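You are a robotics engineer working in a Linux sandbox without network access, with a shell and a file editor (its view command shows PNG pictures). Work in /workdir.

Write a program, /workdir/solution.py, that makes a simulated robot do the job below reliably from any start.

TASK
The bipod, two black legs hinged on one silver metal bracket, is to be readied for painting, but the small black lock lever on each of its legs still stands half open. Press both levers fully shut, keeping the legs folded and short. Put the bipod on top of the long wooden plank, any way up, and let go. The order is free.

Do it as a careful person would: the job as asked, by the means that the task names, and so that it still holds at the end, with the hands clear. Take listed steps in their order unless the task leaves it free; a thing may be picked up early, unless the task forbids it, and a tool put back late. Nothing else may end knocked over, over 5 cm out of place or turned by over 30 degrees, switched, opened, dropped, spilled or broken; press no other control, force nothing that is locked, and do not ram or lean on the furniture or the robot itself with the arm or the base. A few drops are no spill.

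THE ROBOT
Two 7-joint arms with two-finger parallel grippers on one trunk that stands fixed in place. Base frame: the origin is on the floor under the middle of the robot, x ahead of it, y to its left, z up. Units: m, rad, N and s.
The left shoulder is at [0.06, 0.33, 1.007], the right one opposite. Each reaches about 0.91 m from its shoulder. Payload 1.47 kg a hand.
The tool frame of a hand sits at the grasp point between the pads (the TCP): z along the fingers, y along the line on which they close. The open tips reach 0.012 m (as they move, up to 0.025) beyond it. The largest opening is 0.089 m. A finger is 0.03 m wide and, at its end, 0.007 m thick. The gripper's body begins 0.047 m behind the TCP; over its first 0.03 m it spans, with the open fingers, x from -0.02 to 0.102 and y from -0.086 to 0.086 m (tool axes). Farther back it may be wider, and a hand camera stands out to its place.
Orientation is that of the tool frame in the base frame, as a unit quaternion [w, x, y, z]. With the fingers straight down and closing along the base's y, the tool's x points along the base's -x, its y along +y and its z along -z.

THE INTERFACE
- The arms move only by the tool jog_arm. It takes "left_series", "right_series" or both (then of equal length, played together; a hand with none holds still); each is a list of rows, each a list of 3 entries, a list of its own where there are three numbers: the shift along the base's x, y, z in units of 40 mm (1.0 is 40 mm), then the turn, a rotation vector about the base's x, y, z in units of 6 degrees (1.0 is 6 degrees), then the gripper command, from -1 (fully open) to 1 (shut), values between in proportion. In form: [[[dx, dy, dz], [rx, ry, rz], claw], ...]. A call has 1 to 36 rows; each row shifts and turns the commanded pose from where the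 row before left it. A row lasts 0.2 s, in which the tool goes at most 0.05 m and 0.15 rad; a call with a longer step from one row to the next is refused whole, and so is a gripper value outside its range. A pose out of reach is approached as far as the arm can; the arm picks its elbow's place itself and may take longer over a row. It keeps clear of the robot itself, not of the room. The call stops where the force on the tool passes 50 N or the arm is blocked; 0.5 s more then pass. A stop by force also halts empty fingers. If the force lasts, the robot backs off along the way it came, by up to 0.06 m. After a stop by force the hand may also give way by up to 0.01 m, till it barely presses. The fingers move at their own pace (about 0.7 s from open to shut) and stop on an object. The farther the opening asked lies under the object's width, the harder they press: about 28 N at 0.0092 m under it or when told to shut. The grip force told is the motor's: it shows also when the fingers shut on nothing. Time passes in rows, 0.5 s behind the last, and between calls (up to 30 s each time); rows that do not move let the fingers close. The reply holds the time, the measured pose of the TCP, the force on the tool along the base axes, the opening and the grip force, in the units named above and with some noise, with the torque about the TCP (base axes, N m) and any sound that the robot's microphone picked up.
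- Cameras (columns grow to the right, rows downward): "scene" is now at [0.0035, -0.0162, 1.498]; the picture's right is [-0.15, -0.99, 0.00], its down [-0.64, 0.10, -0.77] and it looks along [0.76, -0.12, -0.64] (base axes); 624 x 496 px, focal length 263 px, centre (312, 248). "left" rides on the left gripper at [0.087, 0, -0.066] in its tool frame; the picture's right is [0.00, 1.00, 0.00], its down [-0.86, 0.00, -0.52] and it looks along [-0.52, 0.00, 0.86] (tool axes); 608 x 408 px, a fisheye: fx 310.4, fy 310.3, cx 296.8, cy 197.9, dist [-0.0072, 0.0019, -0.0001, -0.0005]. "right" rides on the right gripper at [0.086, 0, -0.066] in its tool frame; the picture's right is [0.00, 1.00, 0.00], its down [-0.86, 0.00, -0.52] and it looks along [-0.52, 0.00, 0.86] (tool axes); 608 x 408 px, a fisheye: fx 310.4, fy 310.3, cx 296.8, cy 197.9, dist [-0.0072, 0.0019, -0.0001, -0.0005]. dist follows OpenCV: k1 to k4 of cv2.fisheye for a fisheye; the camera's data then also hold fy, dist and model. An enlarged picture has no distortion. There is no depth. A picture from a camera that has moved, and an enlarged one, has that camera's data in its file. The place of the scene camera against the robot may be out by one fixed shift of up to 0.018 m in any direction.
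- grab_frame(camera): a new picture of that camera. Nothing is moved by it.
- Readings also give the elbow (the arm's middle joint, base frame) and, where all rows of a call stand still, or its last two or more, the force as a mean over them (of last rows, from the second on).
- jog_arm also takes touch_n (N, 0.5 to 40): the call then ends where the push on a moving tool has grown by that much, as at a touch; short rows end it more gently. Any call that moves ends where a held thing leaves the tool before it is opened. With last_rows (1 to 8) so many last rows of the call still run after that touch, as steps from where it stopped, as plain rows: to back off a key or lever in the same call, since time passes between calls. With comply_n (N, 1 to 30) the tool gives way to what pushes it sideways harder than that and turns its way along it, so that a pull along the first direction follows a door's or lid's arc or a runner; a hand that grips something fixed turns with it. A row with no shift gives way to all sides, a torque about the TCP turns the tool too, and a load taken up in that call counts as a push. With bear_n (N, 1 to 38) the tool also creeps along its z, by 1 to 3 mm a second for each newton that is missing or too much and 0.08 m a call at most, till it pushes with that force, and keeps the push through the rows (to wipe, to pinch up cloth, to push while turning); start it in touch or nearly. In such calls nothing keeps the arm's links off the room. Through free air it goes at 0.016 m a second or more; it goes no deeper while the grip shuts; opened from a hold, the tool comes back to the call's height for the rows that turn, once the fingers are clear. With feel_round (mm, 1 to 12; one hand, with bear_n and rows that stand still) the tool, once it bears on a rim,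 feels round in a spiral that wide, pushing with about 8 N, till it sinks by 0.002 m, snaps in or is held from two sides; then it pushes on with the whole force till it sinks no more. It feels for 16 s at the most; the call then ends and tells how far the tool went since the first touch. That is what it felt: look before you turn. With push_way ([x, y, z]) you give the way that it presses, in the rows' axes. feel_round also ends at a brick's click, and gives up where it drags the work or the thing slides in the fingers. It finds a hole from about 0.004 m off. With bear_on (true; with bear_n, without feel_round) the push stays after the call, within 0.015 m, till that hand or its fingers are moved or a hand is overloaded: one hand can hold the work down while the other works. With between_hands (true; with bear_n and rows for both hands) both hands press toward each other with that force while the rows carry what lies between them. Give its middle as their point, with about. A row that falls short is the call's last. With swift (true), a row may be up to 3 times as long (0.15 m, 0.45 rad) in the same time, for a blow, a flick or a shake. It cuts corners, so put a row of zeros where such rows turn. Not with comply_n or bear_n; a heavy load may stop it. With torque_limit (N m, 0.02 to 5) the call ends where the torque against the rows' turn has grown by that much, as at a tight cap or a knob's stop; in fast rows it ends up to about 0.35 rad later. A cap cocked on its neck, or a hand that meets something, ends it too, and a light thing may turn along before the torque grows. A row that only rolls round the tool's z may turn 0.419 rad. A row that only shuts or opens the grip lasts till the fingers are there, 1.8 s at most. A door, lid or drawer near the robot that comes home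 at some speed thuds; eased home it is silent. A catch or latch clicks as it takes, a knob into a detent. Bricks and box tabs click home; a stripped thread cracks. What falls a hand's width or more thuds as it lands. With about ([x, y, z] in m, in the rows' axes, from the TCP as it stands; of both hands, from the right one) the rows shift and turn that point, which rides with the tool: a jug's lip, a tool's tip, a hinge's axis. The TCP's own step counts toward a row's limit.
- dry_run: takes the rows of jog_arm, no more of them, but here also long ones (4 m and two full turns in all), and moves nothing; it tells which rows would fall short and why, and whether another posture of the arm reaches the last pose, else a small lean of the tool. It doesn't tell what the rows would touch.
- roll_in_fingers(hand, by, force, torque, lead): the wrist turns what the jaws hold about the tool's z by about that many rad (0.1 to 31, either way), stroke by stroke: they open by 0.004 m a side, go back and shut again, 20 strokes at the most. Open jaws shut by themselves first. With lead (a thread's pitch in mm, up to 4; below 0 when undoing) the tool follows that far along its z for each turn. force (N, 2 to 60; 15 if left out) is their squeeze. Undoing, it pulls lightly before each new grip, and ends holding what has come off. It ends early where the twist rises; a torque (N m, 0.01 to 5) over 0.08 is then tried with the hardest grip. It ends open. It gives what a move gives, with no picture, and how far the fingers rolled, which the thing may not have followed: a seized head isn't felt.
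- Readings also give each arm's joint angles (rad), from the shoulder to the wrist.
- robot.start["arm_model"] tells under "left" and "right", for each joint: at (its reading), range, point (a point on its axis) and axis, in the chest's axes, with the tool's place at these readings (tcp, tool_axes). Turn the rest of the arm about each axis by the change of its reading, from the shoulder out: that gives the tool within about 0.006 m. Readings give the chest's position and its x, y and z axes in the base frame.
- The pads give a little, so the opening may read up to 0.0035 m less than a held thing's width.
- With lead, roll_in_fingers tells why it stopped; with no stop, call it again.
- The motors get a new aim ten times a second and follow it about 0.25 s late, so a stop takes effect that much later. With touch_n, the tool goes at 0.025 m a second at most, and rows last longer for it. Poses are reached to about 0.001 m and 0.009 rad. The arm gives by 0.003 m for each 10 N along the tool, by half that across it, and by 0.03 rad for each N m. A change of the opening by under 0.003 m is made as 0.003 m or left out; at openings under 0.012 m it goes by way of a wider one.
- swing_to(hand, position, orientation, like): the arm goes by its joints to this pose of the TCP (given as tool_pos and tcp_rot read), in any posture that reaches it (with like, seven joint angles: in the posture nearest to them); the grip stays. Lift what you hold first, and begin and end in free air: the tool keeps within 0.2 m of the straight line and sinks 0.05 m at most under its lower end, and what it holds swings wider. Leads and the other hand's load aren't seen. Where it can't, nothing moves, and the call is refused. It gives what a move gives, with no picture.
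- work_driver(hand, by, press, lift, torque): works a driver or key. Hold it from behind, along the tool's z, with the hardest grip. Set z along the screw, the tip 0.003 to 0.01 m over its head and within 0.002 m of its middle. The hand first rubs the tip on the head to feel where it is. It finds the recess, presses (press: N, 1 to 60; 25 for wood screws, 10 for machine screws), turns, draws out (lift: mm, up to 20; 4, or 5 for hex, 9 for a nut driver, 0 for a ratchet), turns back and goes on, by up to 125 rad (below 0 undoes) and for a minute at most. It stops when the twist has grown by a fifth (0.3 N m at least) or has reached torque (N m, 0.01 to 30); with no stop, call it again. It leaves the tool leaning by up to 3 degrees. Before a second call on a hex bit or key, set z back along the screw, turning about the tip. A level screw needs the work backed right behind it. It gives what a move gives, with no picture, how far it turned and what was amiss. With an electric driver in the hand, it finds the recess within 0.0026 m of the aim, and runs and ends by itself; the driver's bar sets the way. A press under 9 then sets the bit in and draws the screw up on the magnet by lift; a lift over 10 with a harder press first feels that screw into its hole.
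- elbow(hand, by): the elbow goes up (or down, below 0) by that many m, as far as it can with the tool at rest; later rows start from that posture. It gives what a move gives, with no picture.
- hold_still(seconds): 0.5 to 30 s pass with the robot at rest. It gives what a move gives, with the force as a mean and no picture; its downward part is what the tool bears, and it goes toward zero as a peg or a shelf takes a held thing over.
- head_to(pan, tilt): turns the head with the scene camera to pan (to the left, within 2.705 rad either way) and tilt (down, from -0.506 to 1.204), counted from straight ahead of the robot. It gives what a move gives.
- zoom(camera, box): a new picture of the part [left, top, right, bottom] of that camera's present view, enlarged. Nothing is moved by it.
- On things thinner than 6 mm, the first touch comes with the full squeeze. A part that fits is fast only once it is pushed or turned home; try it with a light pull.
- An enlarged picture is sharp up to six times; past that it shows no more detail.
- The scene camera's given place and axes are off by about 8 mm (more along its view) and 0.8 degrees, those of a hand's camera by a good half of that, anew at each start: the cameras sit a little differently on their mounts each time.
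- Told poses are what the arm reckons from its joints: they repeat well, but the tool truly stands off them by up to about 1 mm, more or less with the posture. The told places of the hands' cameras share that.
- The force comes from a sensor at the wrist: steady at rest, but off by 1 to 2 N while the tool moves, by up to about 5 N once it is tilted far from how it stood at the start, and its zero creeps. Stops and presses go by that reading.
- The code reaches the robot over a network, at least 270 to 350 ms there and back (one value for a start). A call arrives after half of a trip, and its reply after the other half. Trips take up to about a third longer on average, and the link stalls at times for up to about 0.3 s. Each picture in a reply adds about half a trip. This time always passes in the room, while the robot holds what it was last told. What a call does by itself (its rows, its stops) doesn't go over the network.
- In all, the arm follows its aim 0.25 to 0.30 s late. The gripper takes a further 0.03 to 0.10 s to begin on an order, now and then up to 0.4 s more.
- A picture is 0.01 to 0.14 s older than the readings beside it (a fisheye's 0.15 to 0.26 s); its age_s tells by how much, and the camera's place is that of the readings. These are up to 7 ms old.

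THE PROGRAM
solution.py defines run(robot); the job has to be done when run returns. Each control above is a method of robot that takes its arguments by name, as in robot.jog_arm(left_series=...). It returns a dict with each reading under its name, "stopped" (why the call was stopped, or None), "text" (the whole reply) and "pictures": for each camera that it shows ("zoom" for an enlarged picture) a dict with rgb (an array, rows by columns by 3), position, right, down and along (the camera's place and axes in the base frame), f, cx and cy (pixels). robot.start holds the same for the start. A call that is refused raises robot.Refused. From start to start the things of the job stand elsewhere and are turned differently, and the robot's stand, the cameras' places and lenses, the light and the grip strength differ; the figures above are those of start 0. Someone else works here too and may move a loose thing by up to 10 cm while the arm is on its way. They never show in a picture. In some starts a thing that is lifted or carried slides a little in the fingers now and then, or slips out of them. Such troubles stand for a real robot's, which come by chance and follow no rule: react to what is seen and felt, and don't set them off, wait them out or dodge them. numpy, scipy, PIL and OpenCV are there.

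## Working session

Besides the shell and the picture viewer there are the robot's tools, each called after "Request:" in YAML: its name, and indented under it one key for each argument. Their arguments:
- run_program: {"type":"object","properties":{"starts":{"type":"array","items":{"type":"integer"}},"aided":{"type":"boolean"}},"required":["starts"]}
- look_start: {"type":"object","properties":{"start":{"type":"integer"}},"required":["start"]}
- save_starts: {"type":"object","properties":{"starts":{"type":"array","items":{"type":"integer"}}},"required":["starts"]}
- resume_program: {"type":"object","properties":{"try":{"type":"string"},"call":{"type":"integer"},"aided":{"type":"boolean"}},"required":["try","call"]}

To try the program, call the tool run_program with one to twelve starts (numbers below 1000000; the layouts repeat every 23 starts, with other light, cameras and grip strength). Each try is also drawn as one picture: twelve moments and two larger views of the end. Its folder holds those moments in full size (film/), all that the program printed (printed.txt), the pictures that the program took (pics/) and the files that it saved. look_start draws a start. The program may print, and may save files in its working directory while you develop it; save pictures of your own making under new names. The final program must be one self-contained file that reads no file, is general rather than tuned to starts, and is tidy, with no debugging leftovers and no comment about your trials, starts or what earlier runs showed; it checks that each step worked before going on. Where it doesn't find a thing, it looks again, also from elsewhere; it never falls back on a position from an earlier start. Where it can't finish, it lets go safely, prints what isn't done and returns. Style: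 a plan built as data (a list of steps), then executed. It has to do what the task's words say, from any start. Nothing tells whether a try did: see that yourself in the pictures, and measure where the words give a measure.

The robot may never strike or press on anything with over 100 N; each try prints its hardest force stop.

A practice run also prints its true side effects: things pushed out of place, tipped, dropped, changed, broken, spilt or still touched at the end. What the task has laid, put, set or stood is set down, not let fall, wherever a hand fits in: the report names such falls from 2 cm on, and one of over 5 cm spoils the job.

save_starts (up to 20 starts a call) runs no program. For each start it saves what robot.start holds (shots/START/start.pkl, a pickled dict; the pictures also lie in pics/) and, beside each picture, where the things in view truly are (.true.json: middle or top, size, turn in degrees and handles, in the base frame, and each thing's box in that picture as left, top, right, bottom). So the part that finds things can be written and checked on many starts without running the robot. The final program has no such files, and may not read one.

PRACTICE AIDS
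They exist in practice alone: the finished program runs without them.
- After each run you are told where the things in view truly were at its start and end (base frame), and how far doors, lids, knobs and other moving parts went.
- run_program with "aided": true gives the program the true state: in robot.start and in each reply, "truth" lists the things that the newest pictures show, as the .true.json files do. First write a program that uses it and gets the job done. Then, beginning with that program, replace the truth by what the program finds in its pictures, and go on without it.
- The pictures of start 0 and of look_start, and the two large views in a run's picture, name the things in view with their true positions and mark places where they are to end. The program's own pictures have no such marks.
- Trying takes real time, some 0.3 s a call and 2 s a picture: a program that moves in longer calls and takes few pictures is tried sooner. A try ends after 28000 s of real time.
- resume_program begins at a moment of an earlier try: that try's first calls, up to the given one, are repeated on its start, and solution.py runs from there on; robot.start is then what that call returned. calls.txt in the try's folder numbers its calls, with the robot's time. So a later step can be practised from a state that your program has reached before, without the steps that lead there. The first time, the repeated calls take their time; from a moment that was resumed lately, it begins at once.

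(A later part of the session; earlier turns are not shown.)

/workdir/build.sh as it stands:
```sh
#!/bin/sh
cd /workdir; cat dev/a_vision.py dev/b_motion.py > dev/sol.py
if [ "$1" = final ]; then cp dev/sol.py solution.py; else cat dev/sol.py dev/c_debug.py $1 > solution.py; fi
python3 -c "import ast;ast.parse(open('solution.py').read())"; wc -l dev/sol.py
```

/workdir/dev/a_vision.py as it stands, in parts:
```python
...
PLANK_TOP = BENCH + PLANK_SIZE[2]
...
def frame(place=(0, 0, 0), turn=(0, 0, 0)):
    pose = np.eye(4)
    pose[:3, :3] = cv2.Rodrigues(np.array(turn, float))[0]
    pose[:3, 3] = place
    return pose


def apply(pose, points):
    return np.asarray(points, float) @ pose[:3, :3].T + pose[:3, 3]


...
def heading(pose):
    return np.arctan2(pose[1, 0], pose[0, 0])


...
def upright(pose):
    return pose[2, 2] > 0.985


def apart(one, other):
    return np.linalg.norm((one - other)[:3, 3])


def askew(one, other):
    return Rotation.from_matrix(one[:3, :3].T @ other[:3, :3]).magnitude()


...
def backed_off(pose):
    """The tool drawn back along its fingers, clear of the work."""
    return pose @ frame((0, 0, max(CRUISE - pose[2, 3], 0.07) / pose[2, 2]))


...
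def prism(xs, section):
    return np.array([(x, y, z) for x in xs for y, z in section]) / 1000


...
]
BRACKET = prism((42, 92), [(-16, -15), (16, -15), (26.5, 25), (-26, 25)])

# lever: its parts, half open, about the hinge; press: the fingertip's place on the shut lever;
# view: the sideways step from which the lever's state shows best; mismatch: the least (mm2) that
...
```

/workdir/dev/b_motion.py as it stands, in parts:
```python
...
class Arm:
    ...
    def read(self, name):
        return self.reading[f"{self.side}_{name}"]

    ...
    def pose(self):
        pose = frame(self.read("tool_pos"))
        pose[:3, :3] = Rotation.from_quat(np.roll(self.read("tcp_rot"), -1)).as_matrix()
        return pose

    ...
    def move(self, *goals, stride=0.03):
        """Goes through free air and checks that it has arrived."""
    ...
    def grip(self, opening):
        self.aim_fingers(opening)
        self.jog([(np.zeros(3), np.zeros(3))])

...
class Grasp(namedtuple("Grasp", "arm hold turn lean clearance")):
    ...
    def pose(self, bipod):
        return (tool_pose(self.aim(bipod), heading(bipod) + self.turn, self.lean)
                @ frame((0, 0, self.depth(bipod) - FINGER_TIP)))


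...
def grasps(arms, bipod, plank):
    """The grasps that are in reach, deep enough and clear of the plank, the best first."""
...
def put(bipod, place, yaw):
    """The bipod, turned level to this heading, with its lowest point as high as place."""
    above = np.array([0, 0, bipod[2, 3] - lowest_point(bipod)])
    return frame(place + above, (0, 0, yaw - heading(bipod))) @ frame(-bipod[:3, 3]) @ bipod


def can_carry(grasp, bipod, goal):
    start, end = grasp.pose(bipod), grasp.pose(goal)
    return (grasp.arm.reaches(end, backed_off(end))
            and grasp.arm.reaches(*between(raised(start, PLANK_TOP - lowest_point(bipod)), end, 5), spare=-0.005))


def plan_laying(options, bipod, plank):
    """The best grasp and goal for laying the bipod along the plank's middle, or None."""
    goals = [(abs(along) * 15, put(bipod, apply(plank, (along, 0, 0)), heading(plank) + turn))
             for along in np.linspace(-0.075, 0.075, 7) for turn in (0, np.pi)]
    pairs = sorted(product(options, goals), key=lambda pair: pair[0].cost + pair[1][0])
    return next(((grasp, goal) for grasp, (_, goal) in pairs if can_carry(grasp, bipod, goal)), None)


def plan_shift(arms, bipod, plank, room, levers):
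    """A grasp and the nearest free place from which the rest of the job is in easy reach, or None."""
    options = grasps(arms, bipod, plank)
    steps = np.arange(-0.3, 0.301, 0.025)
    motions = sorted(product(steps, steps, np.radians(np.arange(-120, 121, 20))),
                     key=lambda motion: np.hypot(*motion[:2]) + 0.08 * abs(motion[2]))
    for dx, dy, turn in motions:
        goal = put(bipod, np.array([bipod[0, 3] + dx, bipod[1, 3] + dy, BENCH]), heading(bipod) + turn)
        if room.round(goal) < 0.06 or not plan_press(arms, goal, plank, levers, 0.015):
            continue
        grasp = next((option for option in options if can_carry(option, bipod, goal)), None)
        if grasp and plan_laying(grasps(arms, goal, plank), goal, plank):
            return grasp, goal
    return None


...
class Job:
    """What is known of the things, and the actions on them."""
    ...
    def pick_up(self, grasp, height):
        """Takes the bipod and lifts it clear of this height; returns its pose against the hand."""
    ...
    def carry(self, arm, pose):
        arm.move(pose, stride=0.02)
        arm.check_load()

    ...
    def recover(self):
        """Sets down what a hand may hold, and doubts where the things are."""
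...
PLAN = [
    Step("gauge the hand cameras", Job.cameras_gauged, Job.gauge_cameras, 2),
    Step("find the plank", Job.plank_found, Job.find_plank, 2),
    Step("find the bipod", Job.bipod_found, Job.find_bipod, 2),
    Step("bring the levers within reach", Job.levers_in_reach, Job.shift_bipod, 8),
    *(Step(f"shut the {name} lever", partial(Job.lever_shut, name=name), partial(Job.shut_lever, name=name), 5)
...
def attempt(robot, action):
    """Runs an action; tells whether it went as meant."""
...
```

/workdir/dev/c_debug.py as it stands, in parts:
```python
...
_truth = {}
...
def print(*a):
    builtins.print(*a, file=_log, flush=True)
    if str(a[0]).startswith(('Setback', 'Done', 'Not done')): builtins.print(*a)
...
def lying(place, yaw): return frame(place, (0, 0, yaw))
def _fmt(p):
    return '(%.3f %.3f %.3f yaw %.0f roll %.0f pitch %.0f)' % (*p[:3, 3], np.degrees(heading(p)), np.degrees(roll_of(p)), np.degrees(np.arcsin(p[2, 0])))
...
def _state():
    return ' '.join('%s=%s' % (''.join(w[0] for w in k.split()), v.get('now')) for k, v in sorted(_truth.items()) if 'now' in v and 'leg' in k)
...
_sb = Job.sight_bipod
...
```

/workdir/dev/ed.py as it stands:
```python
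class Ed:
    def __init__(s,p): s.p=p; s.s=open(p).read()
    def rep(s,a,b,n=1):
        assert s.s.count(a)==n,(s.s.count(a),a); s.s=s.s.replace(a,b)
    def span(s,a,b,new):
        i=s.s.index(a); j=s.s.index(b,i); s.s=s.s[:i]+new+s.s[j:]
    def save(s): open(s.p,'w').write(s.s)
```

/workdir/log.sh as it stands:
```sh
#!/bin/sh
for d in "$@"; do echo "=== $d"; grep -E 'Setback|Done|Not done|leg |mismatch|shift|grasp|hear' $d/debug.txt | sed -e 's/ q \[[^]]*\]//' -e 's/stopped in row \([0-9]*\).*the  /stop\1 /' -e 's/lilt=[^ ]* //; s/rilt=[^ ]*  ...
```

```bash
cd /workdir && cat dev/x_tumble.py; ./log.sh runs/013_start29 runs/013_start33 | grep -v 'leg \|mismatch\|click'; grep -n -B3 -A3 "left the tool" runs/013_start33/debug.txt | cut -c1-200; ls runs | tail -40
```

```text
# ======== experiment: tumble the bipod and look at it
import pickle
_B0 = lying((0.761, 0.29, 0.8), np.radians(25)) @ frame((-0.073, 0, 0.015))
_REF = {'left bipod leg': (0.76, 0.303, 0.815), 'right bipod leg': (0.765, 0.279, 0.815), 'left leg lock lever': (0.656, 0.27, 0.823),
        'right leg lock lever': (0.667, 0.235, 0.83), 'left swivel foot': (0.623, 0.242, 0.813), 'right swivel foot': (0.631, 0.214, 0.817), 'bipod': (0.761, 0.29, 0.82)}
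def true_pose(t):
    names = [k for k in _REF if k in t]
    if len(names) < 4: return None
    a = apply(np.linalg.inv(_B0), [_REF[k] for k in names]); b = np.array([t[k].get('pivot', t[k]['centre']) for k in names])
    R = Rotation.align_vectors(b - b.mean(0), a - a.mean(0))[0].as_matrix(); P = np.eye(4); P[:3, :3] = R; P[:3, 3] = b.mean(0) - R @ a.mean(0)
    return P
_n = [0]
def record(job, arm):
    _truth.clear(); wide = arm.view(); P = true_pose(_truth)
    if P is None: print('no truth', list(_truth)); return None
    close = arm.view(wide.box_around(apply(P, BULK))); tool = arm.pose; _n[0] += 1
    pickle.dump(dict(wide=wide.picture, zoom=close.picture, tool=tool, corr=tool @ np.linalg.inv(tool @ arm.camera_error), pose=P, truth=dict(_truth), plank=job.plank), open('sight%02d.pkl' % _n[0], 'wb'))
    print('  record', _n[0], _fmt(P), 'lowest %.3f' % lowest_point(P), _state()); job.bipod = P
    return wide
Job.confirm_bipod = record
def run(robot):
    job = Job(robot); job.gauge_cameras(); job.find_plank(); job.find_bipod(); job.shut_lever = None
    home = np.array([0.62, 0.27, BENCH]); plank = job.plank
    for kind, arg in TRICKS:
        try:
            if kind == 'roll':
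                goal = put(job.bipod, home, 0.0)
                alt = put(job.bipod, home, np.pi)
            else:
                side = np.sign(apply(np.linalg.inv(plank), home)[1])
                goal = put(job.bipod, apply(plank, (arg[2], side * arg[0], 0.005)), heading(plank) + arg[1])
                alt = put(job.bipod, apply(plank, (arg[2], side * arg[0], 0.005)), heading(plank) + arg[1] + np.pi)
            grasp, goal = next((g, q) for g in grasps(job.arms, job.bipod, plank) for q in (goal, alt) if can_carry(g, job.bipod, q))
            in_hand = job.pick_up(grasp, PLANK_TOP); arm = grasp.arm
            job.carry(arm, raised(grasp.pose(goal), 0.07 if kind == 'roll' else 0.005))
            if kind == 'roll':
                n = int(abs(arg) / 8) + 1; axis = level_way(heading(goal)) * np.sign(goal[0, 0])
                arm.jog([(np.zeros(3), axis * np.radians(arg) / n)] * n); arm.grip(0.08)
                arm.jog([(np.array([0, 0, 0.006]), -axis * np.radians(arg) / n)] * n)
            else:
                arm.grip(0.08)
            arm.loaded = False; arm.move(backed_off(arm.pose))
            arm = job.look_down_on(goal[:3, 3], 0.3); record(job, arm)
            arm = job.look_down_on(job.bipod[:3, 3], 0.23); record(job, arm)
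        except (Setback, robot.Refused, StopIteration) as e:
            print('Setback', kind, arg, repr(e)); job.recover(); job.plank = plank
            arm = job.look_down_on(job.last_seen['bipod'], 0.3); record(job, arm)
            if job.bipod is None: return
=== runs/013_start29
  shift (0.744 0.180 0.815 yaw 38 roll 0 pitch -0) ['left', 'right']
  grasp left 2 -90 15 0.004 height 0.8
  grasp left 0 0 15 0.004 height 0.8380000000000001
Setback: the left arm was stopped in row 4 (left hand): the held thing left the tool; the commanded pose is now the measured one
  grasp left 0 0 15 0.004 height 0.8380000000000001
Done: both levers are shut and the bipod lies on the plank.
=== runs/013_start33
  grasp left 0 0 25 0.004 height 0.8380000000000001
Setback: the left arm was stopped in row 9 (left hand): the held thing left the tool; the commanded pose is now the measured one
  grasp left 0 0 25 0.004 height 0.8380000000000001
Setback: the left arm was stopped in row 4 (left hand): the held thing left the tool; the commanded pose is now the measured one
  grasp left 0 0 25 0.004 height 0.8380000000000001
Done: both levers are shut and the bipod lies on the plank.
56-    t79 l 26 rows -> (0.746 0.327 0.834 yaw -28 lean 25) w 0.0557 F [0.0, 0.5, 0.2] q [-0.2, 0.7, 0.2, 1.7, 0.2, 0.5, -0.7]  
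57-    t80 l 1 rows -> (0.747 0.327 0.834 yaw -28 lean 25) w 0.0367 F [0.2, 0.5, 0.3] q [-0.2, 0.7, 0.2, 1.7, 0.2, 0.5, -0.7]  
58-    t82 l 4 rows -> (0.746 0.328 0.880 yaw -28 lean 25) w 0.0367 F [0.1, 0.5, -1.3] q [-0.2, 0.6, 0.2, 1.6, 0.2, 0.6, -0.7]  
59:    t85 l 20 rows -> (0.756 0.169 0.880 yaw -23 lean 25) w 0.0000 F [0.2, 0.5, 0.0] q [0.2, 0.7, 0.1, 1.5, 0.1, 0.5, -0.3] stopped in row 9 (left hand): the held thing left the tool; the commanded 
60:Setback: the left arm was stopped in row 9 (left hand): the held thing left the tool; the commanded pose is now the measured one
61-    t86 l 4 rows -> (0.726 0.181 0.951 yaw -23 lean 25) w 0.0000 F [0.0, 0.5, 0.0] q [0.1, 0.5, 0.1, 1.6, 0.1, 0.6, -0.3]  
62-Step: find the plank
63-    t88 l 6 rows -> (0.628 0.204 1.050 yaw -23 lean 25) w 0.0883 F [0.3, 0.4, -0.1] q [0.1, 0.0, 0.1, 1.9, 0.1, 0.8, -0.3]  
--
78-    t111 l 2 rows -> (0.710 0.226 0.925 yaw -21 lean 25) w 0.0564 F [-0.2, 0.4, 0.2] q [-0.0, 0.4, 0.2, 1.8, 0.0, 0.5, -0.3]  
79-    t118 l 26 rows -> (0.748 0.210 0.834 yaw -21 lean 25) w 0.0564 F [0.0, 0.5, 0.4] q [0.0, 0.7, 0.2, 1.6, -0.0, 0.4, -0.2]  
80-    t120 l 1 rows -> (0.748 0.210 0.834 yaw -21 lean 25) w 0.0372 F [0.3, 0.4, 0.3] q [0.0, 0.7, 0.2, 1.6, -0.0, 0.4, -0.2]  
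81:    t121 l 4 rows -> (0.749 0.212 0.881 yaw -21 lean 25) w 0.0000 F [0.2, 0.5, 0.1] q [0.0, 0.6, 0.2, 1.6, -0.0, 0.5, -0.2] stopped in row 4 (left hand): the held thing left the tool; the commanded
82:Setback: the left arm was stopped in row 4 (left hand): the held thing left the tool; the commanded pose is now the measured one
83-    t123 l 4 rows -> (0.719 0.223 0.951 yaw -21 lean 25) w 0.0000 F [-0.2, 0.8, 0.2] q [-0.0, 0.4, 0.2, 1.7, 0.0, 0.6, -0.2]  
84-Step: find the plank
85-    t125 l 6 rows -> (0.620 0.239 1.050 yaw -21 lean 25) w 0.0888 F [0.1, 0.3, 0.1] q [-0.1, -0.0, 0.2, 2.0, 0.1, 0.8, -0.3]  
002_start0
003_start11
004_start11
005_start11
006_start0
007_start1
007_start3
007_start4
007_start6
008_start10
008_start2
008_start5
008_start7
008_start8
008_start9
009_start29
009_start4
010_start29
010_start4
011_start28
012_start11
012_start7
012_start9
013_start23
013_start24
013_start25
013_start26
013_start27
013_start29
013_start31
013_start33
013_start51
```

```bash
cd /workdir && python3 - <<'E'
import sys; sys.path.insert(0,'dev')
from ed import Ed
e=Ed('dev/b_motion.py')
e.span('def plan_laying(','def plan_shift(','''def plan_laying(options, bipod, plank):
    """The best grasp and goal for laying the bipod along the plank's middle line, or None."""
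    def cost(pair):
        grasp, goal = pair
        return grasp.cost + 15 * np.linalg.norm(apply(goal, BALANCE)[:2] - plank[:2, 3])

    goals = [put(bipod, apply(plank, (along, 0, 0)), heading(plank) + turn)
             for along in np.linspace(-0.075, 0.075, 7) for turn in (0, np.pi)]
    pairs = sorted(product(options, goals), key=cost)
    return next(((grasp, goal) for grasp, goal in pairs if can_carry(grasp, bipod, goal)), None)


''')
e.save()
e=Ed('dev/a_vision.py')
e.rep('''BRACKET = prism((42, 92), [(-16, -15), (16, -15), (26.5, 25), (-26, 25)])
''','''BRACKET = prism((42, 92), [(-16, -15), (16, -15), (26.5, 25), (-26, 25)])
BALANCE = (0.03, 0, 0)                    # about where its weight acts
''')
e.save()
E
cat > dev/x_drop.py <<'E'


# ======== experiment: let it fall at the plank's edge again and again, and recover with the real plan
import pickle
_B0 = lying((0.761, 0.29, 0.8), np.radians(25)) @ frame((-0.073, 0, 0.015))
_REF = {'left bipod leg': (0.76, 0.303, 0.815), 'right bipod leg': (0.765, 0.279, 0.815), 'left leg lock lever': (0.656, 0.27, 0.823),
        'right leg lock lever': (0.667, 0.235, 0.83), 'left swivel foot': (0.623, 0.242, 0.813), 'right swivel foot': (0.631, 0.214, 0.817), 'bipod': (0.761, 0.29, 0.82)}
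def true_pose(t):
    names = [k for k in _REF if k in t]
    if len(names) < 4: return None
    a = apply(np.linalg.inv(_B0), [_REF[k] for k in names]); b = np.array([t[k].get('pivot', t[k]['centre']) for k in names])
    R = Rotation.align_vectors(b - b.mean(0), a - a.mean(0))[0].as_matrix(); P = np.eye(4); P[:3, :3] = R; P[:3, 3] = b.mean(0) - R @ a.mean(0)
    return P
_n = [0]
_sb2 = Job.sight_bipod
_last = {}
def sight_bipod(self, arm, near):
    for k in _REF: _truth.pop(k, None)
    views = []; av = arm.view
    def view(box=None):
        v = av(box); views.append(v); return v
    arm.view = view
    try: p, v = _sb(self, arm, near)
    finally: del arm.view
    P = true_pose(_truth)
    if P is not None:
        _last['P'] = P; _n[0] += 1; tool = arm.pose
        if not upright(P):
            pickle.dump(dict(wide=v.picture, zoom=views[-1].picture, tool=tool, corr=tool @ np.linalg.inv(tool @ arm.camera_error), pose=P, truth=dict(_truth), plank=self.plank), open('sight%02d.pkl' % _n[0], 'wb'))
        rel = np.linalg.inv(self.plank) @ P
        print('  sight', _n[0], 'true on plank axes', _fmt(rel), 'seen', None if p is None else 'off %.1f mm %.0f deg' % (apart(p, P) * 1000, np.degrees(askew(p, P))), _state())
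    return p, v
Job.sight_bipod = sight_bipod
def drive(robot, job, plan):
    setbacks = Counter()
    for _ in range(40):
        step = next((step for step in plan if not step.done(job)), None)
        if step is None: return True, sum(setbacks.values())
        if setbacks[step.goal] >= min(step.setbacks, 5): break
        print(f"Step: {step.goal}")
        if not attempt(robot, partial(step.action, job)):
            setbacks[step.goal] += 1; attempt(robot, job.recover)
    attempt(robot, job.recover)
    return False, sum(setbacks.values())
def run(robot):
    job = Job(robot); rng = np.random.default_rng(int(abs(sum(robot.start['left_tool_pos'])) * 1e5))
    print('Done?', drive(robot, job, PLAN[:-2]))
    for k in range(N_DROPS):
        try:
            plank = job.plank; side = np.sign(apply(np.linalg.inv(plank), (0.5, 0.3, 0.8))[1]) * (1 if rng.random() < 0.8 else -1)
            off, turn, along = rng.uniform(0.035, 0.065), rng.normal(0, 0.4), rng.uniform(-0.08, 0.08)
            goals = [put(job.bipod, apply(plank, (along, side * off, 0.01)), heading(plank) + turn + h) for h in (0, np.pi)]
            grasp, goal = next((g, q) for g in grasps(job.arms, job.bipod, plank) for q in goals if can_carry(g, job.bipod, q))
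            print('TRICK', k, '%.3f %.0f' % (off, np.degrees(turn)))
            job.pick_up(grasp, PLANK_TOP); arm = grasp.arm
            job.carry(arm, grasp.pose(goal)); arm.grip(0.08); arm.grip(0)
            if arm.read('grip_width') > 0.01: arm.grip(0.08); arm.loaded = False; job.last_seen['bipod'] = goal[:3, 3]; arm.move(backed_off(arm.pose))
        except (Setback, robot.Refused, StopIteration) as e:
            print('  trick failed', repr(e))
        _last.clear(); job.recover()
        drive(robot, job, PLAN[:3]); first = _last.get('P')
        ok, n = drive(robot, job, PLAN[:-1])
        rel = lambda P: 'none' if P is None else _fmt(np.linalg.inv(job.plank if job.plank is not None else plank) @ P)
        print('Done?', k, ok, n, rel(first), '->', rel(_last.get('P')), _state())
        if not ok: return
N_DROPS = 4
E
./build.sh dev/x_drop.py
```

```text
1081 dev/sol.py
```

Request:
run_program:
  starts: [46,48,50,28,32,57]
  aided: true

```text
start 46: the program ran to its end; ended at 299 s after 171 calls; force stops 0; side effects: none; picture: runs/014_start46/film.png
truly, at the start (base frame, m): left leg lock lever middle [0.657, 0.269, 0.825], turned to 45.0 degrees (shut 0.0, open 80.0); right leg lock lever middle [0.67, 0.23, 0.833], turned to 45.0 degrees (shut 0.0, open 80.0); bipod middle [0.761, 0.29, 0.82], turned 25.0 degrees; length of timber middle [0.582, -0.166, 0.819], turned -67.0 degrees; left swivel foot middle [0.62, 0.24, 0.813], turned to -7.7 degrees (shut -32.0, open 32.0); right swivel foot middle [0.628, 0.212, 0.815], turned to 26.5 degrees (shut -32.0, open 32.0); left inner leg tube middle [0.688, 0.271, 0.814], slid to -0.0 (shut 0.0, open 0.085); right inner leg tube middle [0.694, 0.245, 0.816], slid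 to -0.0 (shut 0.0, open 0.085); left bipod leg middle [0.695, 0.274, 0.814], turned to -0.1 degrees (shut 0.0, open 90.0); right bipod leg middle [0.702, 0.249, 0.817], turned to -0.1 degrees (shut 0.0, open 90.0)
truly, at the end (base frame, m): left leg lock lever middle [0.643, -0.148, 0.85], turned to -0.0 degrees (shut 0.0, open 80.0); right leg lock lever middle [0.663, -0.144, 0.819], turned to 0.0 degrees (shut 0.0, open 80.0); bipod middle [0.608, -0.049, 0.83], turned 115.0 degrees; length of timber middle [0.582, -0.166, 0.819], turned -67.0 degrees; left bipod leg middle [0.624, -0.115, 0.838], turned to -3.0 degrees (shut 0.0, open 90.0); left inner leg tube middle [0.627, -0.122, 0.838], slid to -0.0 (shut 0.0, open 0.085); silver pivot screw middle [0.597, -0.05, 0.839], turned to 1620.0 degrees (shut 0.0, open 1720.0); right bipod leg middle [0.637, -0.113, 0.818], turned to -2.9 degrees (shut 0.0, open 90.0); right inner leg tube middle [0.641, -0.122, 0.817], slid to 0.0 (shut 0.0, open 0.085); left swivel foot middle [0.655, -0.192, 0.838], turned to -15.5 degrees (shut -32.0, open 32.0); right ball joint middle [0.669, -0.187, 0.816], turned to 10.3 degrees (shut -30.0, open 30.0); right swivel foot middle [0.67, -0.19, 0.815], turned to 18.6 degrees (shut -32.0, open 32.0); lock-on button middle [0.925, -0.242, 0.852], slid to -0.0 (shut 0.0, open 0.003); drill trigger middle [0.935, -0.265, 0.832], slid to -0.0 (shut 0.0, open 0.009); direction switch middle [0.953, -0.25, 0.836], slid to 0.0 (shut 0.0, open 0.008); corded drill middle [0.943, -0.301, 0.832], turned -62.0 degrees
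truly, parts that move: left leg lock lever turns from 0 (shut) to 80 (open) degrees: 45 at the start, -0 to 45 on the way, -0 at the end; right leg lock lever turns from 0 (shut) to 80 (open) degrees: 45 at the start, -0 to 45 on the way, 0 at the end; left swivel foot turns from -32 (shut) to 32 (open) degrees: -7.7 at the start, -15.5 to -7.7 on the way, -15.5 at the end; right swivel foot turns from -32 (shut) to 32 (open) degrees: 26.5 at the start, 15.8 to 26.5 on the way, 18.6 at the end; left inner leg tube slides from 0 (shut) to 85 (open) mm: -0 at the start, -0 to -0 on the way, -0 at the end; right inner leg tube slides from 0 (shut) to 85 (open) mm: -0 at the start, -0 to -0 on the way, 0 at the end; left bipod leg turns from 0 (shut) to 90 (open) degrees: -0.1 at the start, -3 to -0.1 on the way, -3 at the end; right bipod leg turns from 0 (shut) to 90 (open) degrees: -0.1 at the start, -3 to -0.1 on the way, -2.9 at the end
Done? (True, 0)
Done? 0 True 0 (-0.041 -0.066 0.003 yaw -29 roll 20 pitch -12) -> (-0.022 0.018 0.015 yaw -2 roll -2 pitch 1) lbl=-2.7 lilt=0.0 llll=-0.0 rbl=-2.8 rilt=-0.0 rlll=-0.0
Setback: the bipod no longer lies as it did
Setback: the bipod no longer lies as it did
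Setback: the bipod is not to be seen where it was
Setback: the bipod no longer lies as it did
Setback: the bipod is not to be seen where it was
Done? 1 False 5 (0.023 -0.065 -0.011 yaw -1 roll 63 pitch 0) -> (0.023 -0.065 -0.011 yaw -1 roll 63 pitch 0) lbl=-3.0 lilt=-0.0 llll=-0.0 rbl=-2.9 rilt=0.0 rlll=0.0

start 48: the program ran to its end; ended at 395 s after 256 calls; force stops 0; side effects: none; picture: runs/014_start48/film.png
truly, at the start (base frame, m): left leg lock lever middle [0.68, 0.269, 0.825], turned to 45.0 degrees (shut 0.0, open 80.0); right leg lock lever middle [0.659, 0.234, 0.833], turned to 45.0 degrees (shut 0.0, open 80.0); bipod middle [0.764, 0.204, 0.82], turned -25.0 degrees; length of timber middle [0.836, 0.05, 0.819], turned -171.0 degrees; right swivel foot middle [0.618, 0.255, 0.815], turned to 26.5 degrees (shut -32.0, open 32.0); left swivel foot middle [0.634, 0.279, 0.813], turned to -7.7 degrees (shut -32.0, open 32.0); right inner leg tube middle [0.687, 0.225, 0.816], slid to -0.0 (shut 0.0, open 0.085); left inner leg tube middle [0.702, 0.247, 0.814], slid to -0.0 (shut 0.0, open 0.085); right bipod leg middle [0.695, 0.222, 0.817], turned to -0.1 degrees (shut 0.0, open 90.0); left bipod leg middle [0.709, 0.244, 0.814], turned to -0.1 degrees (shut 0.0, open 90.0)
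truly, at the end (base frame, m): right leg lock lever middle [0.874, 0.156, 0.829], turned to 0.0 degrees (shut 0.0, open 80.0); bipod middle [0.903, 0.063, 0.878], turned -52.0 degrees; length of timber middle [0.836, 0.049, 0.819], turned -171.0 degrees; gold pivot screw middle [0.906, 0.075, 0.894], turned to 0.0 degrees (shut 0.0, open 1720.0); right bipod leg middle [0.878, 0.124, 0.852], turned to 10.4 degrees (shut 0.0, open 90.0); right inner leg tube middle [0.874, 0.131, 0.848], slid to 0.0 (shut 0.0, open 0.085); left bipod leg middle [0.855, 0.1, 0.848], turned to -2.8 degrees (shut 0.0, open 90.0); left inner leg tube middle [0.85, 0.106, 0.845], slid to 0.0 (shut 0.0, open 0.085); left ball joint middle [0.807, 0.155, 0.818], turned to -6.5 degrees (shut -30.0, open 30.0); left swivel foot middle [0.806, 0.158, 0.815], turned to -22.9 degrees (shut -32.0, open 32.0); right swivel foot middle [0.845, 0.19, 0.813], turned to 32.0 degrees (shut -32.0, open 32.0); brass pin middle [1.14, 0.092, 0.803], turned -90.0 degrees; backing block middle [1.06, 0.35, 0.811], turned -90.0 degrees; lock-on button middle [0.925, -0.192, 0.852], slid to -0.0 (shut 0.0, open 0.003); chuck key middle [1.174, 0.12, 0.805], turned -90.0 degrees; flat file middle [1.117, -0.128, 0.808], turned -84.0 degrees
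truly, parts that move: left leg lock lever turns from 0 (shut) to 80 (open) degrees: 45 at the start, 0 to 45 on the way, 0 at the end; right leg lock lever turns from 0 (shut) to 80 (open) degrees: 45 at the start, -0 to 45 on the way, 0 at the end; right swivel foot turns from -32 (shut) to 32 (open) degrees: 26.5 at the start, 16.2 to 32 on the way, 32 at the end; left swivel foot turns from -32 (shut) to 32 (open) degrees: -7.7 at the start, -23.7 to -7.7 on the way, -22.9 at the end; right inner leg tube slides from 0 (shut) to 85 (open) mm: -0 at the start, -0 to -0 on the way, 0 at the end; left inner leg tube slides from 0 (shut) to 85 (open) mm: -0 at the start, -0 to -0 on the way, 0 at the end; right bipod leg turns from 0 (shut) to 90 (open) degrees: -0.1 at the start, -3 to 12.2 on the way, 10.4 at the end; left bipod leg turns from 0 (shut) to 90 (open) degrees: -0.1 at the start, -3 to -0.1 on the way, -2.8 at the end
Done? (True, 0)
Setback: the left arm was stopped in row 4 (left hand): the held thing left the tool; the commanded pose is now the measured one
Done? 0 True 1 (-0.027 0.132 -0.015 yaw -7 roll 179 pitch 4) -> (-0.074 -0.001 0.023 yaw -0 roll -179 pitch 4) lbl=-2.4 lilt=0.0 llll=0.0 rbl=-3.0 rilt=0.0 rlll=0.0
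Setback: the bipod no longer lies as it did
Setback: there is no way to bring the bipod to a better place
Setback: the bipod no longer lies as it did
Setback: there is no way to bring the bipod to a better place
Setback: the bipod no longer lies as it did
Setback: there is no way to bring the bipod to a better place
Setback: the bipod no longer lies as it did
Setback: there is no way to bring the bipod to a better place
Setback: the bipod no longer lies as it did
Setback: there is no way to bring the bipod to a better place
Done? 1 False 10 (0.041 0.058 0.011 yaw -67 roll -158 pitch 27) -> (0.040 0.058 0.011 yaw -66 roll -160 pitch 27) lbl=-2.8 lilt=0.0 llll=0.0 rbl=10.4 rilt=0.0 rlll=0.0

start 50: the program ran to its end; ended at 311 s after 187 calls; force stops 0; side effects: none; picture: runs/014_start50/film.png
truly, at the start (base frame, m): left leg lock lever middle [0.826, 0.358, 0.825], turned to 45.0 degrees (shut 0.0, open 80.0); right leg lock lever middle [0.83, 0.399, 0.833], turned to 45.0 degrees (shut 0.0, open 80.0); bipod middle [0.722, 0.381, 0.82], turned -179.0 degrees; length of timber middle [0.674, -0.015, 0.819], turned -179.0 degrees; drill trigger middle [0.885, -0.215, 0.832], slid to -0.0 (shut 0.0, open 0.009); direction switch middle [0.903, -0.199, 0.836], slid to 0.0 (shut 0.0, open 0.008)
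truly, at the end (base frame, m): left leg lock lever middle [0.717, -0.111, 0.812], turned to 0.2 degrees (shut 0.0, open 80.0); right leg lock lever middle [0.72, -0.085, 0.84], turned to -0.0 degrees (shut 0.0, open 80.0); bipod middle [0.612, -0.101, 0.825], turned -176.0 degrees; length of timber middle [0.674, -0.015, 0.819], turned -179.0 degrees; right bipod leg middle [0.681, -0.083, 0.83], turned to -3.0 degrees (shut 0.0, open 90.0); right inner leg tube middle [0.69, -0.082, 0.829], slid to -0.0 (shut 0.0, open 0.085); gold pivot screw middle [0.611, -0.082, 0.834], turned to 0.0 degrees (shut 0.0, open 1720.0); left bipod leg middle [0.678, -0.101, 0.813], turned to -0.5 degrees (shut 0.0, open 90.0); left inner leg tube middle [0.686, -0.1, 0.813], slid to -0.0 (shut 0.0, open 0.085); silver screw point middle [0.608, -0.1, 0.824], slid to 0.0063 (shut 0.0, open 0.007); right ball joint middle [0.76, -0.074, 0.829], turned to 10.6 degrees (shut -30.0, open 30.0); right swivel foot middle [0.764, -0.073, 0.829], turned to 13.3 degrees (shut -32.0, open 32.0); silver pivot screw middle [0.608, -0.107, 0.813], turned to 1620.0 degrees (shut 0.0, open 1720.0); left swivel foot middle [0.761, -0.096, 0.813], turned to -30.4 degrees (shut -32.0, open 32.0); lock-on button middle [0.875, -0.192, 0.852], slid to -0.0 (shut 0.0, open 0.003); drill trigger middle [0.885, -0.215, 0.832], slid to -0.0 (shut 0.0, open 0.009)
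truly, parts that move: left leg lock lever turns from 0 (shut) to 80 (open) degrees: 45 at the start, 0 to 45 on the way, 0.2 at the end; right leg lock lever turns from 0 (shut) to 80 (open) degrees: 45 at the start, -0 to 45 on the way, -0 at the end; drill trigger slides from 0 (shut) to 9 (open) mm: -0 at the start, -0 to -0 on the way, -0 at the end; direction switch slides from 0 (shut) to 8 (open) mm: 0 at the start, 0 to 0 on the way, 0 at the end; silver pivot screw turns from 0 (shut) to 1720 (open) degrees: 1620 at the start, 1620 to 1620 on the way, 1620 at the end; gold pivot screw turns from 0 (shut) to 1720 (open) degrees: -0 at the start, -0 to -0 on the way, 0 at the end; lock-on button slides from 0 (shut) to 3 (open) mm: -0 at the start, -0 to -0 on the way, -0 at the end; right bipod leg turns from 0 (shut) to 90 (open) degrees: -0.1 at the start, -3 to 1 on the way, -3 at the end
Done? (True, 0)
Done? 0 True 0 (0.069 -0.069 0.001 yaw -154 roll -11 pitch -13) -> (0.019 0.009 0.016 yaw -180 roll -2 pitch 1) lbl=-3.0 lilt=-0.0 llll=-0.0 rbl=-2.8 rilt=-0.0 rlll=-0.0
Setback: the bipod is not in the fingers
Setback: the right arm was stopped in row 3 (right hand): the held thing left the tool; the commanded pose is now the measured one
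Setback: the bipod is not in the fingers
Setback: the bipod is not in the fingers
Setback: the bipod is not in the fingers
Setback: the right arm was stopped in row 3 (right hand): the held thing left the tool; the commanded pose is now the measured one
Setback: the bipod is not to be seen where it was
Done? 1 False 5 (0.009 -0.076 -0.014 yaw -173 roll -59 pitch -1) -> (0.009 -0.076 -0.017 yaw -176 roll -41 pitch 1) lbl=-0.5 lilt=-0.0 llll=0.2 rbl=-3.0 rilt=-0.0 rlll=-0.0

start 28: the program ran to its end; ended at 320 s after 190 calls; force stops 0; side effects: none; picture: runs/014_start28/film.png
truly, at the start (base frame, m): left leg lock lever middle [0.666, 0.006, 0.825], turned to 45.0 degrees (shut 0.0, open 80.0); right leg lock lever middle [0.637, -0.024, 0.833], turned to 45.0 degrees (shut 0.0, open 80.0); bipod middle [0.733, -0.077, 0.82], turned -38.0 degrees; length of timber middle [0.523, -0.322, 0.819], turned -64.0 degrees; right swivel foot middle [0.602, 0.006, 0.815], turned to 26.5 degrees (shut -32.0, open 32.0); left swivel foot middle [0.623, 0.025, 0.813], turned to -7.7 degrees (shut -32.0, open 32.0); right inner leg tube middle [0.662, -0.039, 0.816], slid to -0.0 (shut 0.0, open 0.085); right bipod leg middle [0.67, -0.044, 0.817], turned to -0.1 degrees (shut 0.0, open 90.0); left inner leg tube middle [0.682, -0.021, 0.814], slid to -0.0 (shut 0.0, open 0.085); left bipod leg middle [0.688, -0.026, 0.814], turned to -0.1 degrees (shut 0.0, open 90.0)
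truly, at the end (base frame, m): left leg lock lever middle [0.555, -0.264, 0.822], turned to -0.0 degrees (shut 0.0, open 80.0); right leg lock lever middle [0.592, -0.254, 0.827], turned to -0.0 degrees (shut 0.0, open 80.0); bipod middle [0.537, -0.159, 0.821], turned 112.0 degrees; length of timber middle [0.523, -0.322, 0.819], turned -63.0 degrees; right bipod leg middle [0.574, -0.22, 0.816], turned to -2.2 degrees (shut 0.0, open 90.0); left bipod leg middle [0.55, -0.225, 0.814], turned to -2.2 degrees (shut 0.0, open 90.0); left inner leg tube middle [0.553, -0.233, 0.813], slid to 0.0 (shut 0.0, open 0.085); right inner leg tube middle [0.577, -0.228, 0.816], slid to 0.0 (shut 0.0, open 0.085); silver screw point middle [0.535, -0.155, 0.819], slid to 0.0063 (shut 0.0, open 0.007); gold screw point middle [0.543, -0.157, 0.817], slid to -0.0 (shut 0.0, open 0.007); silver pivot screw middle [0.523, -0.16, 0.816], turned to 1620.0 degrees (shut 0.0, open 1720.0); gold pivot screw middle [0.555, -0.153, 0.814], turned to -0.0 degrees (shut 0.0, open 1720.0); left swivel foot middle [0.58, -0.302, 0.813], turned to -28.6 degrees (shut -32.0, open 32.0); right ball joint middle [0.605, -0.294, 0.816], turned to 19.9 degrees (shut -30.0, open 30.0); right swivel foot middle [0.607, -0.297, 0.815], turned to 10.0 degrees (shut -32.0, open 32.0); lock-on button middle [0.875, -0.292, 0.852], slid to -0.0 (shut 0.0, open 0.003)
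truly, parts that move: left leg lock lever turns from 0 (shut) to 80 (open) degrees: 45 at the start, -0 to 45 on the way, -0 at the end; right leg lock lever turns from 0 (shut) to 80 (open) degrees: 45 at the start, -0 to 45 on the way, -0 at the end; right swivel foot turns from -32 (shut) to 32 (open) degrees: 26.5 at the start, 9.1 to 26.5 on the way, 10 at the end; left swivel foot turns from -32 (shut) to 32 (open) degrees: -7.7 at the start, -28.6 to -7.7 on the way, -28.6 at the end; right inner leg tube slides from 0 (shut) to 85 (open) mm: -0 at the start, -0 to -0 on the way, 0 at the end; right bipod leg turns from 0 (shut) to 90 (open) degrees: -0.1 at the start, -3 to 0 on the way, -2.2 at the end; left inner leg tube slides from 0 (shut) to 85 (open) mm: -0 at the start, -0 to -0 on the way, 0 at the end; left bipod leg turns from 0 (shut) to 90 (open) degrees: -0.1 at the start, -3 to -0.1 on the way, -2.2 at the end
Done? (True, 0)
Setback: the right arm was stopped in row 4 (right hand): the held thing left the tool; the commanded pose is now the measured one
Done? 0 True 1 (0.193 -0.260 -0.023 yaw -154 roll -3 pitch 1) -> (0.025 0.001 0.015 yaw -180 roll -2 pitch 1) lbl=-3.0 lilt=0.0 llll=-0.0 rbl=-3.0 rilt=0.0 rlll=-0.0
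Setback: the bipod is not in the fingers
Setback: the bipod is not in the fingers
Setback: the bipod is not to be seen where it was
Setback: the bipod is not to be seen where it was
Setback: the bipod no longer lies as it did
Done? 1 False 5 (0.052 -0.076 -0.023 yaw -3 roll -2 pitch 1) -> (0.067 -0.079 -0.023 yaw -5 roll -2 pitch 1) lbl=-2.2 lilt=0.0 llll=-0.0 rbl=-2.2 rilt=0.0 rlll=-0.0

start 32: the program ran to its end; ended at 404 s after 254 calls; force stops 0; side effects: none; picture: runs/014_start32/film.png
truly, at the start (base frame, m): left leg lock lever middle [0.69, 0.11, 0.825], turned to 45.0 degrees (shut 0.0, open 80.0); right leg lock lever middle [0.659, 0.084, 0.833], turned to 45.0 degrees (shut 0.0, open 80.0); bipod middle [0.749, 0.021, 0.82], turned -44.0 degrees; length of timber middle [0.568, -0.32, 0.819], turned 67.0 degrees; right swivel foot middle [0.627, 0.116, 0.815], turned to 26.5 degrees (shut -32.0, open 32.0); left swivel foot middle [0.65, 0.134, 0.813], turned to -7.7 degrees (shut -32.0, open 32.0); right inner leg tube middle [0.683, 0.066, 0.816], slid to -0.0 (shut 0.0, open 0.085); right bipod leg middle [0.689, 0.06, 0.817], turned to -0.1 degrees (shut 0.0, open 90.0); left inner leg tube middle [0.704, 0.082, 0.814], slid to -0.0 (shut 0.0, open 0.085); left bipod leg middle [0.71, 0.076, 0.814], turned to -0.1 degrees (shut 0.0, open 90.0)
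truly, at the end (base frame, m): left leg lock lever middle [0.481, -0.257, 0.822], turned to -0.0 degrees (shut 0.0, open 80.0); right leg lock lever middle [0.517, -0.273, 0.826], turned to 0.0 degrees (shut 0.0, open 80.0); bipod middle [0.532, -0.164, 0.82], turned 73.0 degrees; length of timber middle [0.568, -0.32, 0.819], turned 67.0 degrees; right bipod leg middle [0.524, -0.234, 0.815], turned to -1.0 degrees (shut 0.0, open 90.0); right inner leg tube middle [0.522, -0.243, 0.815], slid to 0.0 (shut 0.0, open 0.085); left bipod leg middle [0.501, -0.224, 0.814], turned to -0.4 degrees (shut 0.0, open 90.0); left inner leg tube middle [0.499, -0.231, 0.813], slid to -0.0 (shut 0.0, open 0.085); gold screw point middle [0.538, -0.166, 0.817], slid to -0.0 (shut 0.0, open 0.007); silver screw point middle [0.533, -0.16, 0.819], slid to 0.0063 (shut 0.0, open 0.007); silver pivot screw middle [0.521, -0.156, 0.815], turned to 1620.0 degrees (shut 0.0, open 1720.0); gold pivot screw middle [0.55, -0.17, 0.814], turned to 0.0 degrees (shut 0.0, open 1720.0); right ball joint middle [0.503, -0.312, 0.814], turned to -6.3 degrees (shut -30.0, open 30.0); left swivel foot middle [0.475, -0.302, 0.813], turned to -28.5 degrees (shut -32.0, open 32.0); right swivel foot middle [0.501, -0.315, 0.814], turned to -0.2 degrees (shut -32.0, open 32.0); lock-on button middle [0.875, -0.292, 0.852], slid to -0.0 (shut 0.0, open 0.003)
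truly, parts that move: left leg lock lever turns from 0 (shut) to 80 (open) degrees: 45 at the start, -0 to 45 on the way, -0 at the end; right leg lock lever turns from 0 (shut) to 80 (open) degrees: 45 at the start, -0 to 45 on the way, 0 at the end; right swivel foot turns from -32 (shut) to 32 (open) degrees: 26.5 at the start, -0.2 to 29 on the way, -0.2 at the end; left swivel foot turns from -32 (shut) to 32 (open) degrees: -7.7 at the start, -28.5 to -7.7 on the way, -28.5 at the end; right inner leg tube slides from 0 (shut) to 85 (open) mm: -0 at the start, -0 to -0 on the way, 0 at the end; right bipod leg turns from 0 (shut) to 90 (open) degrees: -0.1 at the start, -3 to 0.1 on the way, -1 at the end; left inner leg tube slides from 0 (shut) to 85 (open) mm: -0 at the start, -0 to -0 on the way, -0 at the end; left bipod leg turns from 0 (shut) to 90 (open) degrees: -0.1 at the start, -3 to -0.1 on the way, -0.4 at the end
Done? (True, 0)
Done? 0 True 0 (0.302 0.063 -0.023 yaw -126 roll -1 pitch 0) -> (-0.024 -0.002 0.016 yaw 1 roll -3 pitch 1) lbl=-3.0 lilt=-0.0 llll=-0.0 rbl=-2.7 rilt=-0.0 rlll=-0.0
Done? 1 True 0 (0.060 0.104 -0.024 yaw -3 roll -1 pitch 1) -> (-0.024 -0.000 0.015 yaw 1 roll -3 pitch 1) lbl=-3.0 lilt=-0.0 llll=-0.0 rbl=-3.0 rilt=0.0 rlll=-0.0
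Done? 2 True 0 (-0.072 -0.094 -0.010 yaw -21 roll 94 pitch 0) -> (-0.010 -0.000 0.028 yaw -0 roll 95 pitch 1) lbl=-2.2 lilt=-0.0 llll=-0.0 rbl=-3.0 rilt=-0.0 rlll=0.0
Setback: the bipod no longer lies as it did
Setback: the bipod no longer lies as it did
Setback: the bipod no longer lies as it did
Setback: the bipod no longer lies as it did
Setback: the bipod no longer lies as it did
Done? 3 False 5 (0.059 0.083 -0.024 yaw 6 roll 0 pitch 1) -> (0.059 0.083 -0.024 yaw 6 roll 0 pitch 1) lbl=-0.4 lilt=-0.0 llll=-0.0 rbl=-1.0 rilt=0.0 rlll=0.0

start 57: the program ran to its end; ended at 381 s after 242 calls; force stops 0; side effects: none; picture: runs/014_start57/film.png
truly, at the start (base frame, m): left leg lock lever middle [0.641, 0.262, 0.825], turned to 45.0 degrees (shut 0.0, open 80.0); right leg lock lever middle [0.665, 0.228, 0.833], turned to 45.0 degrees (shut 0.0, open 80.0); bipod middle [0.734, 0.314, 0.82], turned 42.0 degrees; length of timber middle [0.744, 0.049, 0.819], turned -144.0 degrees; left swivel foot middle [0.614, 0.223, 0.813], turned to -7.7 degrees (shut -32.0, open 32.0); right swivel foot middle [0.63, 0.199, 0.815], turned to 26.5 degrees (shut -32.0, open 32.0); left inner leg tube middle [0.67, 0.273, 0.814], slid to -0.0 (shut 0.0, open 0.085); left bipod leg middle [0.676, 0.279, 0.814], turned to -0.1 degrees (shut 0.0, open 90.0); right inner leg tube middle [0.684, 0.251, 0.816], slid to -0.0 (shut 0.0, open 0.085); right bipod leg middle [0.69, 0.257, 0.817], turned to -0.1 degrees (shut 0.0, open 90.0)
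truly, at the end (base frame, m): left leg lock lever middle [0.679, 0.027, 0.86], turned to 0.1 degrees (shut 0.0, open 80.0); right leg lock lever middle [0.697, -0.006, 0.867], turned to -0.0 degrees (shut 0.0, open 80.0); bipod middle [0.776, 0.07, 0.859], turned 36.0 degrees; length of timber middle [0.744, 0.048, 0.819], turned -145.0 degrees; right bipod leg middle [0.726, 0.02, 0.855], turned to -2.1 degrees (shut 0.0, open 90.0); right inner leg tube middle [0.719, 0.014, 0.855], slid to 0.0 (shut 0.0, open 0.085); left bipod leg middle [0.715, 0.041, 0.852], turned to -2.8 degrees (shut 0.0, open 90.0); left inner leg tube middle [0.709, 0.036, 0.851], slid to 0.0 (shut 0.0, open 0.085); gold screw point middle [0.779, 0.065, 0.856], slid to -0.0 (shut 0.0, open 0.007); silver screw point middle [0.779, 0.073, 0.857], slid to 0.0063 (shut 0.0, open 0.007); right ball joint middle [0.662, -0.028, 0.855], turned to 3.1 degrees (shut -30.0, open 30.0); silver pivot screw middle [0.772, 0.083, 0.854], turned to 1620.0 degrees (shut 0.0, open 1720.0); left swivel foot middle [0.647, -0.006, 0.851], turned to -29.1 degrees (shut -32.0, open 32.0); right swivel foot middle [0.659, -0.031, 0.853], turned to 30.1 degrees (shut -32.0, open 32.0); gold pivot screw middle [0.787, 0.054, 0.852], turned to 0.0 degrees (shut 0.0, open 1720.0); lock-on button middle [0.875, -0.242, 0.852], slid to -0.0 (shut 0.0, open 0.003)
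truly, parts that move: left leg lock lever turns from 0 (shut) to 80 (open) degrees: 45 at the start, 0 to 45 on the way, 0.1 at the end; right leg lock lever turns from 0 (shut) to 80 (open) degrees: 45 at the start, -0 to 45 on the way, -0 at the end; left swivel foot turns from -32 (shut) to 32 (open) degrees: -7.7 at the start, -32 to -7.7 on the way, -29.1 at the end; right swivel foot turns from -32 (shut) to 32 (open) degrees: 26.5 at the start, 23.7 to 32 on the way, 30.1 at the end; left inner leg tube slides from 0 (shut) to 85 (open) mm: -0 at the start, -0 to -0 on the way, 0 at the end; left bipod leg turns from 0 (shut) to 90 (open) degrees: -0.1 at the start, -3 to -0.1 on the way, -2.8 at the end; right inner leg tube slides from 0 (shut) to 85 (open) mm: -0 at the start, -0 to -0 on the way, 0 at the end; right bipod leg turns from 0 (shut) to 90 (open) degrees: -0.1 at the start, -3 to 12.8 on the way, -2.1 at the end
Done? (True, 0)
Done? 0 True 0 (0.004 0.072 0.000 yaw -51 roll -0 pitch 17) -> (-0.019 -0.005 0.015 yaw -8 roll -4 pitch 1) lbl=-3.0 lilt=0.0 llll=-0.0 rbl=-2.3 rilt=-0.0 rlll=-0.0
Done? 1 True 0 (-0.081 0.075 0.000 yaw -68 roll -4 pitch 18) -> (-0.018 -0.002 0.015 yaw -6 roll -4 pitch 1) lbl=-3.0 lilt=0.0 llll=-0.0 rbl=-2.2 rilt=-0.0 rlll=-0.0
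Setback: the bipod no longer lies as it did
Done? 2 True 1 (0.034 0.066 -0.010 yaw 6 roll -35 pitch -7) -> (-0.030 -0.003 0.015 yaw -1 roll -4 pitch 1) lbl=-2.7 lilt=0.0 llll=-0.0 rbl=-1.9 rilt=-0.0 rlll=-0.0
Done? 3 True 0 (0.056 0.073 -0.023 yaw 0 roll -4 pitch 1) -> (-0.029 -0.001 0.015 yaw 0 roll -3 pitch 1) lbl=-2.8 lilt=0.0 llll=0.1 rbl=-2.1 rilt=0.0 rlll=-0.0
```

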